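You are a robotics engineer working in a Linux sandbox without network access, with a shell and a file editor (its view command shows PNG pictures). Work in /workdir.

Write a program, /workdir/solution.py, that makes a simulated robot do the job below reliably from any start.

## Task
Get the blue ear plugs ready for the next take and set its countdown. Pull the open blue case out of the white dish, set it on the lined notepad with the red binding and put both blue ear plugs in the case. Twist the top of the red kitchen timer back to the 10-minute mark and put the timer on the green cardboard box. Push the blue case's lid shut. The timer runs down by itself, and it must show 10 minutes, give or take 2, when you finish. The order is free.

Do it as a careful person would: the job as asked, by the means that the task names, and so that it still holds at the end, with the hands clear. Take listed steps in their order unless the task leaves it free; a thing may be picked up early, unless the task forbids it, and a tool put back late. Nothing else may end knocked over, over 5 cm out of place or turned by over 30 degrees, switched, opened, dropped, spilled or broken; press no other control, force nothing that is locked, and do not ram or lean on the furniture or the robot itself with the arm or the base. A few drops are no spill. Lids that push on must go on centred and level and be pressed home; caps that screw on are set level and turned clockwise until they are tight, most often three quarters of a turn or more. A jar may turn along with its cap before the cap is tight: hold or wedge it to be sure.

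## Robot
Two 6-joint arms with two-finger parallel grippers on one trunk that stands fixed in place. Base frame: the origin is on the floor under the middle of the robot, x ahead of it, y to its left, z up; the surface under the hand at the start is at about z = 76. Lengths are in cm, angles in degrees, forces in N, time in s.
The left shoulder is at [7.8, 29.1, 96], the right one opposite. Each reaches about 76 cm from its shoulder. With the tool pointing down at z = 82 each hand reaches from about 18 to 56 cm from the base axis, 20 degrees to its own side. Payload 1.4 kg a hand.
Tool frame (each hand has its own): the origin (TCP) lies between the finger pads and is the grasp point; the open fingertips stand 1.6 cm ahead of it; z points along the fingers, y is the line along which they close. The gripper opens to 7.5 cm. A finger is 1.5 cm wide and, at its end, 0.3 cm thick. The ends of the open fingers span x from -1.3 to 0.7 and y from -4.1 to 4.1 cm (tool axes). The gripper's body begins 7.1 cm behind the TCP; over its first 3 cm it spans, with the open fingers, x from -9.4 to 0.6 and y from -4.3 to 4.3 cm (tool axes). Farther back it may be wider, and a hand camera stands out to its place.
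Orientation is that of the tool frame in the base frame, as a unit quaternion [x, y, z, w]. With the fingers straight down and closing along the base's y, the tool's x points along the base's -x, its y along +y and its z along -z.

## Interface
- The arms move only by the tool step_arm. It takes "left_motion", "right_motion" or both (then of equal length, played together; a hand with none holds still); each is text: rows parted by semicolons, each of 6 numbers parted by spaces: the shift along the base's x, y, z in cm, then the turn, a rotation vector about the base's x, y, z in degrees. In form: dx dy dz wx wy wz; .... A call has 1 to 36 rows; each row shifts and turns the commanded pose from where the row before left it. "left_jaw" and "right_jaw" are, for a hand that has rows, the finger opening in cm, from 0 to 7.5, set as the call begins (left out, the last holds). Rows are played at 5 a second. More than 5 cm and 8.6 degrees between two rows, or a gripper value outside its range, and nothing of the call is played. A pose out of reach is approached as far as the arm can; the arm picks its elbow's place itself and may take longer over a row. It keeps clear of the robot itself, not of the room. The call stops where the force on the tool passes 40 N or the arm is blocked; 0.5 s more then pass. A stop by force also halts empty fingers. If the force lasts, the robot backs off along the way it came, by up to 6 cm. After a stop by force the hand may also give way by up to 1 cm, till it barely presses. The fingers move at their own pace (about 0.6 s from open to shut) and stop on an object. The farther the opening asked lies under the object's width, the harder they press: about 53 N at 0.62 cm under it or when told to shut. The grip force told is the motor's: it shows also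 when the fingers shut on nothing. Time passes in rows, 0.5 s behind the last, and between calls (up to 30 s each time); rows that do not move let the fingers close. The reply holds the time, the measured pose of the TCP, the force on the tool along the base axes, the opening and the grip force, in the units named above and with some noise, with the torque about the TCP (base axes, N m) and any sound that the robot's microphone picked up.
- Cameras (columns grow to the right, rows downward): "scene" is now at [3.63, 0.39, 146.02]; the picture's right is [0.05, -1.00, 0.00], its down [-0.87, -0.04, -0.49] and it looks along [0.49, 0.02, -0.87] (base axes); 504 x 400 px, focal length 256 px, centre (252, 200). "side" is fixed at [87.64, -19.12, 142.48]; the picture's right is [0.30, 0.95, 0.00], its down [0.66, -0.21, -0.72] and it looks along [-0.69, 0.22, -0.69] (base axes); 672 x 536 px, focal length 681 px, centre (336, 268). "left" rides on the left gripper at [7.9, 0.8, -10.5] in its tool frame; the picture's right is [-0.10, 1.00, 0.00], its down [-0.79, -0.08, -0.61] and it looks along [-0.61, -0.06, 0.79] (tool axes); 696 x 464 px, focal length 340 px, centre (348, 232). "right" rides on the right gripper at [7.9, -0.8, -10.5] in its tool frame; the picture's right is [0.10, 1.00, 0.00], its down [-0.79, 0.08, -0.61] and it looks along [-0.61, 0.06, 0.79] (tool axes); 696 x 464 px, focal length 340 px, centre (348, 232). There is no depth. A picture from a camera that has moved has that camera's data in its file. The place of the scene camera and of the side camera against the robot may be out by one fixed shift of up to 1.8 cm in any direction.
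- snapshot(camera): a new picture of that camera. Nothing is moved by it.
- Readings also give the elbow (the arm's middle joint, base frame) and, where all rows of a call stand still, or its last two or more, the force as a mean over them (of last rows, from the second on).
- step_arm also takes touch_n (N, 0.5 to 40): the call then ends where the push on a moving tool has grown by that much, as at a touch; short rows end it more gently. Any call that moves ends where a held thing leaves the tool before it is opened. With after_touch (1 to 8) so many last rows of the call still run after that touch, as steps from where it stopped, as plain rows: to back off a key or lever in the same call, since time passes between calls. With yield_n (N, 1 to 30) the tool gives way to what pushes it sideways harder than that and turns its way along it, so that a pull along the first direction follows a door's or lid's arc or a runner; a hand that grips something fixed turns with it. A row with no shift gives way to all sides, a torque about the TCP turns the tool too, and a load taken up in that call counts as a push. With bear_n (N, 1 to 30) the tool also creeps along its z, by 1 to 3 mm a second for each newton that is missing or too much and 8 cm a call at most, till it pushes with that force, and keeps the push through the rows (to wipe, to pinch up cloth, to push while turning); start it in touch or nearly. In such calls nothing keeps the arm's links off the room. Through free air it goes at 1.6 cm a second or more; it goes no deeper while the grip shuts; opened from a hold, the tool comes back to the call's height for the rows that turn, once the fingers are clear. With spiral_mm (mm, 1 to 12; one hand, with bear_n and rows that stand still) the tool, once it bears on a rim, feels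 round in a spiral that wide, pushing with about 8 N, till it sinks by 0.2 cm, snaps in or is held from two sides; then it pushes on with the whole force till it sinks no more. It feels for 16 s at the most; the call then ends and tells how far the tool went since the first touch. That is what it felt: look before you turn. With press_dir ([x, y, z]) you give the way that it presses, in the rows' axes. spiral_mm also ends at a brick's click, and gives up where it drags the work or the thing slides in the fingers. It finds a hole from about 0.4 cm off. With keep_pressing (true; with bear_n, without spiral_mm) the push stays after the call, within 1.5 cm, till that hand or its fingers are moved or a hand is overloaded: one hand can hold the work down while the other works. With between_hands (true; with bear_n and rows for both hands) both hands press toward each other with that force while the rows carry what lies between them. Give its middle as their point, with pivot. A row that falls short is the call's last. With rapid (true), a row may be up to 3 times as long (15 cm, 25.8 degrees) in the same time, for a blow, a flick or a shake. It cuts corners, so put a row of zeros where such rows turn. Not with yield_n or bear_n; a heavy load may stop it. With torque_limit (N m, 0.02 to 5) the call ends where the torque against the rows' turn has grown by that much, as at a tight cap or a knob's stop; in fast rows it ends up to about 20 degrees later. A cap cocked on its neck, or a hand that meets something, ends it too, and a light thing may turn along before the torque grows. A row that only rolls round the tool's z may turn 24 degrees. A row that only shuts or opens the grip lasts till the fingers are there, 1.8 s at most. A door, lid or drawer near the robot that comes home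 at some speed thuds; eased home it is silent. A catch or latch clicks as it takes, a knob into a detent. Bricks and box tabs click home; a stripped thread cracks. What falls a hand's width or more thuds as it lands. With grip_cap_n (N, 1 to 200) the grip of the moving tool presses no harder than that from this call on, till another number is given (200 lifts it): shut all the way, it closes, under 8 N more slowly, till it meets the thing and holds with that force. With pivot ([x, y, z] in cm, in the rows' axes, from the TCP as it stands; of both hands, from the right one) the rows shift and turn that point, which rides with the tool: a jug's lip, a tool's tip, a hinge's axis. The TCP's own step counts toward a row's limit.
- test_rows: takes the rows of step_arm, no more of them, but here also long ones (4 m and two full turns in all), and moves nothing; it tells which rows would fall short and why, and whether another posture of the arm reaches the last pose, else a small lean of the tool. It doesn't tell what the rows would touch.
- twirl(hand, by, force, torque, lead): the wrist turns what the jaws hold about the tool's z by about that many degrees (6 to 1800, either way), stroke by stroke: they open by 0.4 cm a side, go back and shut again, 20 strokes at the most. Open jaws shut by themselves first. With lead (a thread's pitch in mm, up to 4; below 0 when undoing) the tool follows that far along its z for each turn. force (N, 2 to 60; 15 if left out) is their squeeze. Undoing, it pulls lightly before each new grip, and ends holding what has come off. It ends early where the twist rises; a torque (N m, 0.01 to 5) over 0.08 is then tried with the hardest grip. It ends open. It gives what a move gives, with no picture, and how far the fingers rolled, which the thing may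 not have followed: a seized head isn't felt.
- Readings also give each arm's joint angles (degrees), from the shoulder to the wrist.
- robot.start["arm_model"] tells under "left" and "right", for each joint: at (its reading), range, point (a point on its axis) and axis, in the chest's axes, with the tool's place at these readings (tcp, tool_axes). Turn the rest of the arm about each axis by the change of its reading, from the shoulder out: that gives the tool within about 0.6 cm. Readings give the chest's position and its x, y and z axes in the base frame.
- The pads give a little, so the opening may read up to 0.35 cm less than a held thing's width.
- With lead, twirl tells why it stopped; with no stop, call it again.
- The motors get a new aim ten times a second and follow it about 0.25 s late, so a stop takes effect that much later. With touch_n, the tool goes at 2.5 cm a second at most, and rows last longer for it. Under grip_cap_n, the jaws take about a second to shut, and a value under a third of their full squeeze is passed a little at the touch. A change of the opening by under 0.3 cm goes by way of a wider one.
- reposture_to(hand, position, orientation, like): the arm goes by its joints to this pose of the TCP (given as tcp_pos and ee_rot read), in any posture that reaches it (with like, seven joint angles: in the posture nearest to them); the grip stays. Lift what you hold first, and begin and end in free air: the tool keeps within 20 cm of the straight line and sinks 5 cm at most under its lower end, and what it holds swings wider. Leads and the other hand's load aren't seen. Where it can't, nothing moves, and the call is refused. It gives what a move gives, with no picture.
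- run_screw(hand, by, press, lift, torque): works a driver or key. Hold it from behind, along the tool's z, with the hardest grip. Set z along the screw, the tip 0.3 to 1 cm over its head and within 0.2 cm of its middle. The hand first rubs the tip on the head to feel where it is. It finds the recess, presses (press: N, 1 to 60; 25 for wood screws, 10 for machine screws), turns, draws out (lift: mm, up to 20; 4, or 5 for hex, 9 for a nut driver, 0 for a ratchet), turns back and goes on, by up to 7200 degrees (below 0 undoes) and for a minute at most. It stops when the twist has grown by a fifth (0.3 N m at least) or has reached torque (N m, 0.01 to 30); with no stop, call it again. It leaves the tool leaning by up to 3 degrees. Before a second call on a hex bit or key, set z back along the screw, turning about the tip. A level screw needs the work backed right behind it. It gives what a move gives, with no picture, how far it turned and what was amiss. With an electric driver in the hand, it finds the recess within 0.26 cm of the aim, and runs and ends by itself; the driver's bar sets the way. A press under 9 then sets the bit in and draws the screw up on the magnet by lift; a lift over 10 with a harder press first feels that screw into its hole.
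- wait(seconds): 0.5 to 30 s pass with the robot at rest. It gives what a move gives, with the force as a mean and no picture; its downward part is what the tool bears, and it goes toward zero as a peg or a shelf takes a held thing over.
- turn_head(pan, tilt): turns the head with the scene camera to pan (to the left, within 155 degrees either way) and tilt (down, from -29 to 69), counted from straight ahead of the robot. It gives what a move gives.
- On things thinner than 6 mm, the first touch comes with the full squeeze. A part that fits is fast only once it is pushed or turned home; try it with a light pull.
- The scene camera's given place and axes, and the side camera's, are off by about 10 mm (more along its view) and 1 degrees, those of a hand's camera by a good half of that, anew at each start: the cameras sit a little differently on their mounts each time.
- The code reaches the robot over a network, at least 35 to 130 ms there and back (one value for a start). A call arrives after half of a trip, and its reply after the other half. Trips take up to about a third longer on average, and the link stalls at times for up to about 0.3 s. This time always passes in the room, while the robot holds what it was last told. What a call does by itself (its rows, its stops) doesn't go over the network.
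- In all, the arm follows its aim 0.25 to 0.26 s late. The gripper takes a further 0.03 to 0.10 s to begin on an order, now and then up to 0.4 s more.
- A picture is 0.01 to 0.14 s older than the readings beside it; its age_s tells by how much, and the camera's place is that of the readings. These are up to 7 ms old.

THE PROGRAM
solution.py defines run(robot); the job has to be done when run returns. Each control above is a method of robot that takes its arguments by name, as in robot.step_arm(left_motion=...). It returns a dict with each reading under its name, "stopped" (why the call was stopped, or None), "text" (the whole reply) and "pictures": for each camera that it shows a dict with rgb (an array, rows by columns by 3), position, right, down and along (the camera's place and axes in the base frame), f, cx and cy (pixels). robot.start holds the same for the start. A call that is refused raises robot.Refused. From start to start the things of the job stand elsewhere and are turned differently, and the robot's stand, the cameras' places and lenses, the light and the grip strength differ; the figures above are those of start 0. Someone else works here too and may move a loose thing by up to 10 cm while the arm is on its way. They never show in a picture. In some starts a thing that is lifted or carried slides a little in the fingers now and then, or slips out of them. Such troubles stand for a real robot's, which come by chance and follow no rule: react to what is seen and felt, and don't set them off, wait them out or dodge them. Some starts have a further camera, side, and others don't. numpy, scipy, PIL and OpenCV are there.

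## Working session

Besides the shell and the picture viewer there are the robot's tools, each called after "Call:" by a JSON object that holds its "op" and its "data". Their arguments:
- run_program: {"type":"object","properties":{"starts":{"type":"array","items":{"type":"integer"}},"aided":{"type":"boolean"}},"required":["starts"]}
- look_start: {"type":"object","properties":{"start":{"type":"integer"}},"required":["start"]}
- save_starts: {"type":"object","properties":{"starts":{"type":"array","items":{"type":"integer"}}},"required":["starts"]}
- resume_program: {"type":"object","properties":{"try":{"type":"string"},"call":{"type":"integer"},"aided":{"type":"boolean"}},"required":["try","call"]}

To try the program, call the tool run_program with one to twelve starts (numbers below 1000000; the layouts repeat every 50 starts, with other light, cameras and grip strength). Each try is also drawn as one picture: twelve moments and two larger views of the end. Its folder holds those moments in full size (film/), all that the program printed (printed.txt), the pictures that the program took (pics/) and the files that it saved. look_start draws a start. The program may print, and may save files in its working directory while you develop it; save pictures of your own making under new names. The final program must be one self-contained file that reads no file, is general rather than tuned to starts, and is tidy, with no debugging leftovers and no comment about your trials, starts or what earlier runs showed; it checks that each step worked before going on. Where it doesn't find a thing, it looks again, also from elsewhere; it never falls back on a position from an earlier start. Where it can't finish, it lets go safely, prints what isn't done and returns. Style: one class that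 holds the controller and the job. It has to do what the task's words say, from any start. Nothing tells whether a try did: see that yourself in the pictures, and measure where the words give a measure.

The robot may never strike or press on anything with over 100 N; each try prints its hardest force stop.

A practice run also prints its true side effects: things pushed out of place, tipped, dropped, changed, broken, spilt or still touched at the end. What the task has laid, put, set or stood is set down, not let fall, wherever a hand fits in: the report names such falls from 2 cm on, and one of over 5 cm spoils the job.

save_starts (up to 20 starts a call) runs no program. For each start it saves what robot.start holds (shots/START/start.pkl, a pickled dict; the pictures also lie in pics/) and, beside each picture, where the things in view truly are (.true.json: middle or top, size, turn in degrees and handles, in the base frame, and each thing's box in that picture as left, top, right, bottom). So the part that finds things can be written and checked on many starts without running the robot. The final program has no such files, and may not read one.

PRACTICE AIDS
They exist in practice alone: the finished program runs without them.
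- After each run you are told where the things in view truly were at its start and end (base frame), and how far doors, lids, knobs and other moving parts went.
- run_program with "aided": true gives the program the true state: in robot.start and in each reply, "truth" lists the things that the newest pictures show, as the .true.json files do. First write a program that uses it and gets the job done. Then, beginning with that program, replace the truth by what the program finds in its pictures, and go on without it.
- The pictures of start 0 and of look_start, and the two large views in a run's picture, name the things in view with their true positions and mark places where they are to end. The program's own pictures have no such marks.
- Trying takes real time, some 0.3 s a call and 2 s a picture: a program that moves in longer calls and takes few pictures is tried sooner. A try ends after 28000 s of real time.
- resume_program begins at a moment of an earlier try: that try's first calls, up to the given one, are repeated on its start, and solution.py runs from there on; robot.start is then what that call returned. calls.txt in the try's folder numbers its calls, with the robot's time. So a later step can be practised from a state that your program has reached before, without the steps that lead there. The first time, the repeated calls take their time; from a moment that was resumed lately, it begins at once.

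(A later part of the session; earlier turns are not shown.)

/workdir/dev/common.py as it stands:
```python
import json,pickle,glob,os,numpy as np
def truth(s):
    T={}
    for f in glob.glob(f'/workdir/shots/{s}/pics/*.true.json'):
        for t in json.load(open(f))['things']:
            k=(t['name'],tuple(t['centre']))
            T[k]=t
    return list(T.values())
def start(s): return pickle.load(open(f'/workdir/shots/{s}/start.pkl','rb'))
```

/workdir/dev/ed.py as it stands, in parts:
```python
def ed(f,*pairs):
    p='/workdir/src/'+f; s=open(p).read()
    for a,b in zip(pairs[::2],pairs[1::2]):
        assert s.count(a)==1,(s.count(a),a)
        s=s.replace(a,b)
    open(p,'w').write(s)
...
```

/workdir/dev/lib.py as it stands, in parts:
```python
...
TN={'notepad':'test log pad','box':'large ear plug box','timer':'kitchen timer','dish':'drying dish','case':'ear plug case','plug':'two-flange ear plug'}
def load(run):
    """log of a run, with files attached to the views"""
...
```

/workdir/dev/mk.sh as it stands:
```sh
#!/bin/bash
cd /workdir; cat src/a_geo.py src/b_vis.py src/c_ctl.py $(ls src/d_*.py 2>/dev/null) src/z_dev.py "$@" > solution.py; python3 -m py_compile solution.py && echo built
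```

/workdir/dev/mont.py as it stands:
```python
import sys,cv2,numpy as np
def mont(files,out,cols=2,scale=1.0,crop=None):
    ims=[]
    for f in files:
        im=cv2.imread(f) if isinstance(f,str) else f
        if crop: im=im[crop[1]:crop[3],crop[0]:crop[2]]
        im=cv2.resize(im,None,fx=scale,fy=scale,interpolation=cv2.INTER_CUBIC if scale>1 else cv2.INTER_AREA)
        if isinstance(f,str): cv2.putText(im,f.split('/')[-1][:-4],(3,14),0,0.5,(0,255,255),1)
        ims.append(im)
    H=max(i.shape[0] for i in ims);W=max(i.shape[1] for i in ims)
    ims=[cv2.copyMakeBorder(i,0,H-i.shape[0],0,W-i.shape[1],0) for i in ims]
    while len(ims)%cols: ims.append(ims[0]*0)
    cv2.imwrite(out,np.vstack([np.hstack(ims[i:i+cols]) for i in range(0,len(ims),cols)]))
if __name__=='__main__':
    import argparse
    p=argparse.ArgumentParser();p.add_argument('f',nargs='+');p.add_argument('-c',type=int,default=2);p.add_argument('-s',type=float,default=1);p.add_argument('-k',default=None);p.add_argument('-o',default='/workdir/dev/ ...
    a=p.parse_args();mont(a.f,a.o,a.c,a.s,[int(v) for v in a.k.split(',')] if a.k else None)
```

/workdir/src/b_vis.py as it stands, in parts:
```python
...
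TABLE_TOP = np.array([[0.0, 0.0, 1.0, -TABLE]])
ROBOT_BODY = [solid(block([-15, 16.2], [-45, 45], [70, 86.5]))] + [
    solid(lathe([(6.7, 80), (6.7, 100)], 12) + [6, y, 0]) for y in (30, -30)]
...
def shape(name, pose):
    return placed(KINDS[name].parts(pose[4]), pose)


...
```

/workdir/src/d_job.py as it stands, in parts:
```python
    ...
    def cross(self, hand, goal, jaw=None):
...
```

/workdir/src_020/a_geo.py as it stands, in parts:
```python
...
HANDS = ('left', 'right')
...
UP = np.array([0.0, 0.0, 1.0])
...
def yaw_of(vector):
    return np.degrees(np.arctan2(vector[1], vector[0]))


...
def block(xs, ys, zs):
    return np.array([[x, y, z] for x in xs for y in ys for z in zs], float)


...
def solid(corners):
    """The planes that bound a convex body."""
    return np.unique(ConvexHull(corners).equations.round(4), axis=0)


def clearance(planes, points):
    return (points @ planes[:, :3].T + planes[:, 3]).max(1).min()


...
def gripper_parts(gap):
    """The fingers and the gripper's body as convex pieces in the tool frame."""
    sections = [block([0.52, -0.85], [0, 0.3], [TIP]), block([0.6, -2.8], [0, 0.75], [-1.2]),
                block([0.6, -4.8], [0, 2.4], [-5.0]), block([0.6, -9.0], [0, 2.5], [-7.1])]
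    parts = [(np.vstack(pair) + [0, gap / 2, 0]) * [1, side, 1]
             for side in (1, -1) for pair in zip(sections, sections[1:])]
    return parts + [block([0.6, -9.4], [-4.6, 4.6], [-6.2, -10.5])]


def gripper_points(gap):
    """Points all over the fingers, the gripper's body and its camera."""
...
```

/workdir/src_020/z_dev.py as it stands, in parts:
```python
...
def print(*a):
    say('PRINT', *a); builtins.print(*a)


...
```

```bash
cd /workdir/dev && cat > tr.py <<'E'
from lib import *
# tr.py run name from to
run,name,a,b=sys.argv[1:]
L=pickle.load(open(f'/workdir/runs/{run}/log.pkl','rb'))
for i in range(int(a),int(b)):
    c=L['calls'][i]; t=[t for t in c[2].get('truth',[]) if t['name']==TN.get(name,name) and t['centre'][0]<72]
    print('  ',i,c[0][:4],c[2].get('time') or '',[(x['centre'],x.get('yaw'),x.get('tilt')) for x in t],c[2].get('heard') or '')
E
python3 tr.py 021_start25 case 30 44; cat > t1.py <<'E'
from lib import *
L=load('021_start25')
mont([L['files'][n] for n in (34,36)],'m.png',2,0.9)
E
python3 t1.py
```

```text
   30 snap  [([34.8, 4.4, 77.5], -132.0, 0)] 
   31 step 39.0 [([34.8, 4.4, 77.5], -132.0, 0)] 
   32 snap  [([34.8, 4.4, 77.5], -132.0, 0)] 
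   33 step 40.7 [([34.9, 4.4, 77.5], -132.0, 1)] 
   34 snap  [([34.9, 4.4, 77.5], -132.0, 1)] 
   35 step 42.4 [([36.0, 3.0, 78.3], -135.0, 26)] 
   36 snap  [([36.0, 3.0, 78.3], -135.0, 26)] 
   37 step 43.4 [([36.0, 3.0, 78.3], -135.0, 26)] 
   38 step 45.4 [([36.4, 2.7, 78.2], -137.0, 23)] 
   39 step 46.6 [([36.7, 2.4, 77.5], -137.0, 0)] 
   40 snap  [([36.7, 2.4, 77.5], -137.0, 0)] 
   41 step 49.0 [([36.7, 2.4, 77.5], -137.0, 0)] 
   42 snap  [([36.7, 2.4, 77.5], -137.0, 0)] 
   43 step 51.9 [([36.7, 2.4, 77.5], -137.0, 0)] 
```

View /workdir/dev/m.png

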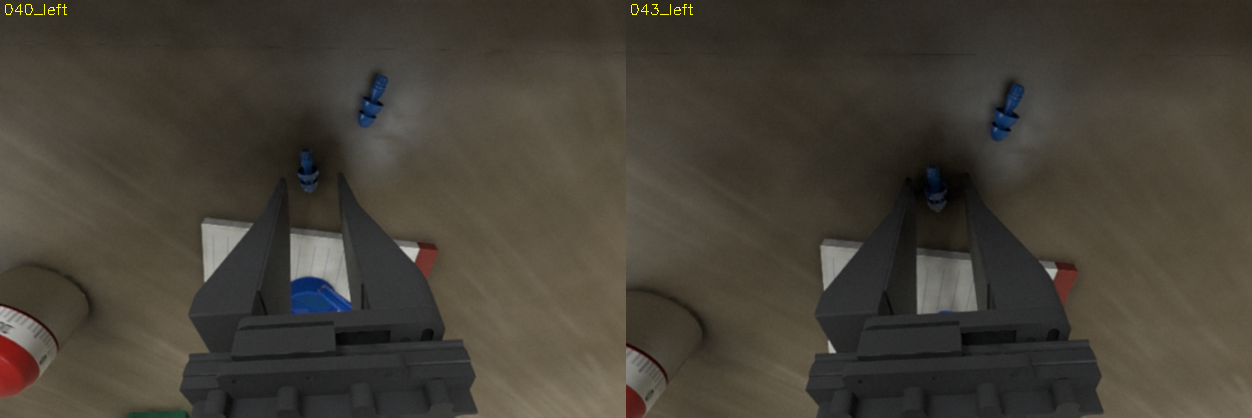

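```bash
cd /workdir/dev && cat > t1.py <<'E'
from lib import *
L=load('021_start25')
v=L['by'][34]; case=v.est['case']; print(case)
for n in (32,34,36):
    v=L['by'][n]; p,R=v.tool
    P=(np.vstack(shape('case',case)[2:])-p)@R
    i=np.argsort(-(P[:,0]-P[:,2]))[:3]
    print(n,p,P[i],'clear',min(clearance(solid(q),gripper_points(2.6)@R.T+p) for q in shape('case',case)))
print([t for t in L['calls'][36][2]['truth'] if 'case' in t['name']])
print(glob.glob('/workdir/runs/021_start25/film/*')[:3])
E
python3 t1.py
```

```text
[ 34.53   4.88  76.67 138.26 119.87]
32 [25.59  4.69 81.95] [[-5.76  1.84 -1.01]
 [-5.59  2.07 -0.81]
 [-5.95  1.68 -0.67]] clear 2.0877059565114457
34 [25.36  4.8  79.67] [[-5.61  1.84 -3.3 ]
 [-5.43  2.07 -3.1 ]
 [-5.8   1.68 -2.96]] clear 1.153982576183946
36 [25.15  4.59 77.82] [[-5.53  2.11 -5.19]
 [-5.36  2.34 -4.98]
 [-5.73  1.96 -4.85]] clear 0.7124623462490192
[{'name': 'ear plug case', 'centre': [36.0, 3.0, 78.3], 'size': [3.9, 3.9, 1.6], 'yaw': -135.0, 'tilt': 26, 'foot_top_z': [76.6, 79.9]}, {'name': 'ear plug case lid', 'centre': [33.2, 5.9, 79.0], 'handles': [[31.9, 7.2, 80.3]], 'moves': 'turns', 'axis': [-0.71, -0.7, -0.02], 'pivot': [34.5, 4.6, 78.1], 'now': 121.2, 'shut_open': [0.0, 170.0]}]
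['/workdir/runs/021_start25/film/11_211s.png', '/workdir/runs/021_start25/film/04_64s.png', '/workdir/runs/021_start25/film/00_0s.png']
```

```bash
cd /workdir/dev && python3 mont.py ../start0/pics/000_side.png -c 1 -s 2.5 -k 130,30,600,260
```

```text
(no output)
```

View /workdir/dev/m.png

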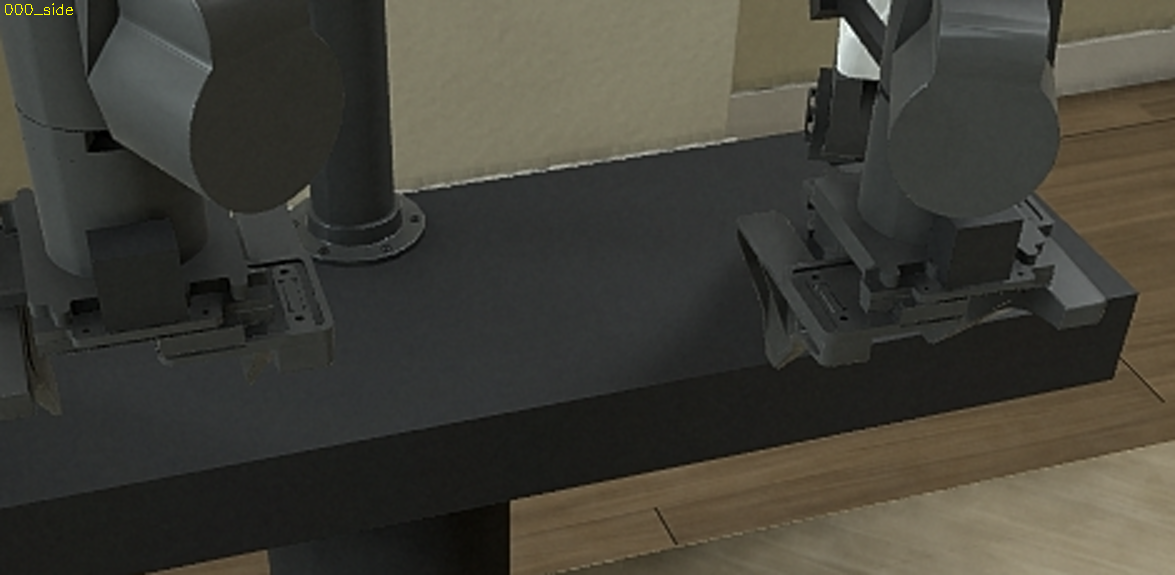

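```bash
cd /workdir/dev && cat > t1.py <<'E'
from lib import *
import re
lo=[]
for d in sorted(glob.glob('/workdir/runs/0[12]?_*')):
    try: L=pickle.load(open(d+'/log.pkl','rb')); L['calls']
    except Exception: continue
    for i,c in enumerate(L['calls']):
        r=c[2]
        if c[0]!='step_arm': continue
        for h in HANDS:
            if h+'_motion' not in c[1]: continue
            p=np.array(r[h+'_tcp_pos']);R=Rotation.from_quat(r[h+'_ee_rot']).as_matrix()
            P=gripper_points(r[h+'_finger_gap'])@R.T+p
            cl=[clearance(b,P) for b in ROBOT_BODY]
            hit="meet the robot" in r['text']
            if hit or min(cl)<0.9:
                cam=p+R@[7.9,0,-10.5]
                s=(d.split('/')[-1],i,h,'HIT' if hit else 'ok',np.round(cl,1),'cam',cam.round(1),'y%.0f l%.0f'%(yaw_of(np.cross(R[:, 1], UP)), np.degrees(np.arcsin(-R[2, 0]))),re.findall(r'short by [\d.]+',r['text'])[-1:])
                if hit or not lo or lo[-1][0]!=s[0]: print(*s)
                lo.append(s)
E
python3 t1.py
```

```text
011_start22 86 left ok [ 0.1  5.8 36. ] cam [13.1 16.4 89.3] y-9 l2 []
012_start22 57 left ok [-1.1  5.8 36. ] cam [13.1 16.3 88.1] y-10 l2 []
013_start22 56 left ok [-1.1  5.6 36.1] cam [13.  16.5 88.1] y-10 l1 []
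014_start22 54 left ok [-1.   5.6 36.1] cam [13.  16.5 88.2] y-9 l1 []
016_start26 20 left ok [ 0.7  5.5 38.5] cam [18.8 21.7 88.8] y-30 l8 []
016_start26 81 left HIT [ 4.4 -1.  43.9] cam [14.5 29.9 95.9] y-31 l17 ['short by 1.0']
016_start26 85 left HIT [ 4.2 -1.3 44.1] cam [14.3 30.1 96.2] y-30 l17 ['short by 1.5']
016_start26 89 left HIT [ 4.3 -1.1 43.9] cam [14.4 29.8 96.1] y-30 l17 ['short by 1.5']
016_start26 93 left HIT [ 4.1 -1.4 44.1] cam [14.3 30.2 96.1] y-30 l17 ['short by 1.6']
016_start26 97 left HIT [ 4.3 -1.2 44. ] cam [14.4 30.  95.9] y-30 l17 ['short by 1.2']
016_start26 101 left HIT [ 4.2 -1.3 44. ] cam [14.4 30.  95.9] y-30 l17 ['short by 1.5']
016_start26 105 left HIT [ 4.1 -1.3 44.1] cam [14.3 30.2 96.1] y-31 l16 ['short by 1.6']
016_start39 55 left HIT [ 0.1  9.5 22.3] cam [16.4 13.8 97.4] y-58 l-0 ['short by 0.9']
016_start39 58 left HIT [ 0.2  8.9 23. ] cam [16.3 14.5 97.6] y-57 l0 ['short by 2.3']
016_start39 64 left HIT [ 0.2  9.  22.9] cam [16.4 14.4 97.6] y-58 l-0 ['short by 1.8']
016_start39 67 left HIT [ 0.1  8.3 23.6] cam [16.1 15.1 97.8] y-57 l1 ['short by 2.9']
016_start39 73 left HIT [ 0.1  8.3 23.6] cam [16.1 15.1 97.8] y-57 l0 ['short by 2.6']
018_start32 61 left ok [ 0.6 14.7 18.6] cam [19.9  9.9 91.7] y-77 l-10 []
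019_start1 61 left ok [ 0.6 21.9 22.5] cam [31.5  9.8 90.1] y-130 l2 []
019_start39 75 right ok [ 0.9 14.3 27.5] cam [14.8  8.  90.2] y-19 l-15 []
020_start11 68 left ok [ 0.8 24.  21. ] cam [32.7  6.7 90.4] y-136 l-0 []
020_start14 62 left ok [ 0.9 16.9 18.9] cam [19.7  6.7 88.6] y-65 l-1 []
020_start15 63 left ok [ 0.7 24.7 10.3] cam [20.4 -1.5 88.3] y-76 l1 []
020_start17 104 left ok [ 0.7 17.6 24.4] cam [15.3  4.6 90. ] y-17 l-10 []
020_start17 125 right HIT [ 0.3 15.2 26.2] cam [19.4  8.9 86.2] y-40 l35 ['short by 0.8']
020_start20 69 right ok [ 0.9 14.9 26.7] cam [16.6  4.5 90.2] y38 l-14 []
021_start22 84 right ok [ 0.5  9.3 33.7] cam [19.4 17.5 87. ] y-34 l41 []
021_start22 86 right HIT [ 0.5  9.4 33.6] cam [19.4 17.4 86.5] y-34 l41 ['short by 0.6']
021_start25 82 right ok [ 0.9 18.4 27.3] cam [18.8  4.6 89.5] y3 l-7 []
021_start30 62 right ok [ 0.9 22.7 22.7] cam [18.7  0.3 89.2] y-19 l-7 []
021_start31 69 left ok [ 0.9 21.9 19.4] cam [28.2  7.9 88.5] y-114 l0 []
```

```bash
cd /workdir/dev && cat > e1.py <<'E'
from ed import *
ed('a_geo.py',
"block([0.6, -2.8], [0, 0.75], [-1.2]),\n                block([0.6, -4.8], [0, 2.4], [-5.0]), block([0.6, -9.0], [0, 2.5], [-7.1])]",
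"block([0.6, -3.9], [0, 0.75], [-1.2]),\n                block([0.6, -7.6], [0, 2.4], [-5.0]), block([0.6, -9.4], [0, 2.5], [-7.1])]")
ed('b_vis.py',"[-15, 16.2], [-45, 45], [70, 86.5]","[-15, 16.7], [-45, 45], [70, 86.2]")
E
python3 e1.py && ./mk.sh; cd ..; for d in runs/02[01]_*; do echo -n "${d##*/}: "; grep -E 'choose (swing|press)|EST case|heard|TRUE case .*lid.*plugs' $d/out.txt | sed -E 's/.*choose swing.*/S/; s/.*choose press.*/P/; s/.*EST case .* +([-0-9.]+) *\]/e\1/; s/.*heard.: .(.*).\}/\1/; s/.*lid \[[^]]*\] +([-0-9.]+).*/t\1/' | tr '\n' ' '; echo; done
```

```text
built
020_start11: S e75.28 t74.9 S e37.56 t36.0 P click e1.57 t-0.0 
020_start13: S e34.12 t27.4 P click e1.55 t-0.0 
020_start14: S e71.27 t70.8 S e37.74 t33.2 P click e0.91 t-0.0 
020_start15: S e64.29 t62.5 S e33.97 t32.1 P click e1.72 t-0.0 
020_start17: S S e72.36 t71.6 S e32.92 t31.9 P click e1.77 t-0.0 
020_start18: S e75.49 t74.3 S e35.56 t35.3 P click e1.39 t-0.0 
020_start19: S e68.2 t66.9 S e34.43 t32.0 P click e1.5 t-0.0 
020_start20: S e26.08 t11.9 P click e1.73 t-0.0 
020_start21: S e72.63 t71.9 S e37.6 t34.1 P click e1.49 t-0.0 
020_start28: P S e64.43 t64.9 S e37.97 t35.8 P click e1.08 t-0.0 
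020_start3: S e69.16 t68.4 S e37.79 t34.4 P click e0.8 t-0.0 
020_start7: S e61.9 t61.5 S e32.15 t27.6 P click e1.48 t-0.0 
021_start22: S S e53.08 t52.1 S e32.69 t28.7 P click e1.72 t-0.0 
021_start23: S e75.27 t74.5 S e34.26 t33.1 P click e1.35 t-0.0 
021_start24: S e72.77 t71.7 S e38.05 t34.2 P click e1.37 t-0.0 
021_start25: S e41.5 t39.9 P click e2.22 t-0.0 
021_start27: S e74.8 t74.0 S e39.7 t36.7 P click e1.37 t-0.0 
021_start29: S e40.77 t34.4 P click e0.86 t-0.0 
021_start30: S e73.04 t72.3 S e37.15 t33.1 P click e1.01 t-0.0 
021_start31: S e72.06 t72.5 S e34.02 t31.6 P click e0.6 t-0.0 
021_start33: S e66.01 t66.3 S e37.62 t36.1 P click e1.84 t-0.0 
021_start34: S e69.23 t69.7 S e35.29 t33.0 P click e-0.08 t-0.0 
021_start35: S e73.37 t72.1 S e34.84 t33.3 P click e1.17 t-0.0 
021_start36: S e70.74 t69.4 S e35.87 t31.7 P click e1.94 t-0.0 
```

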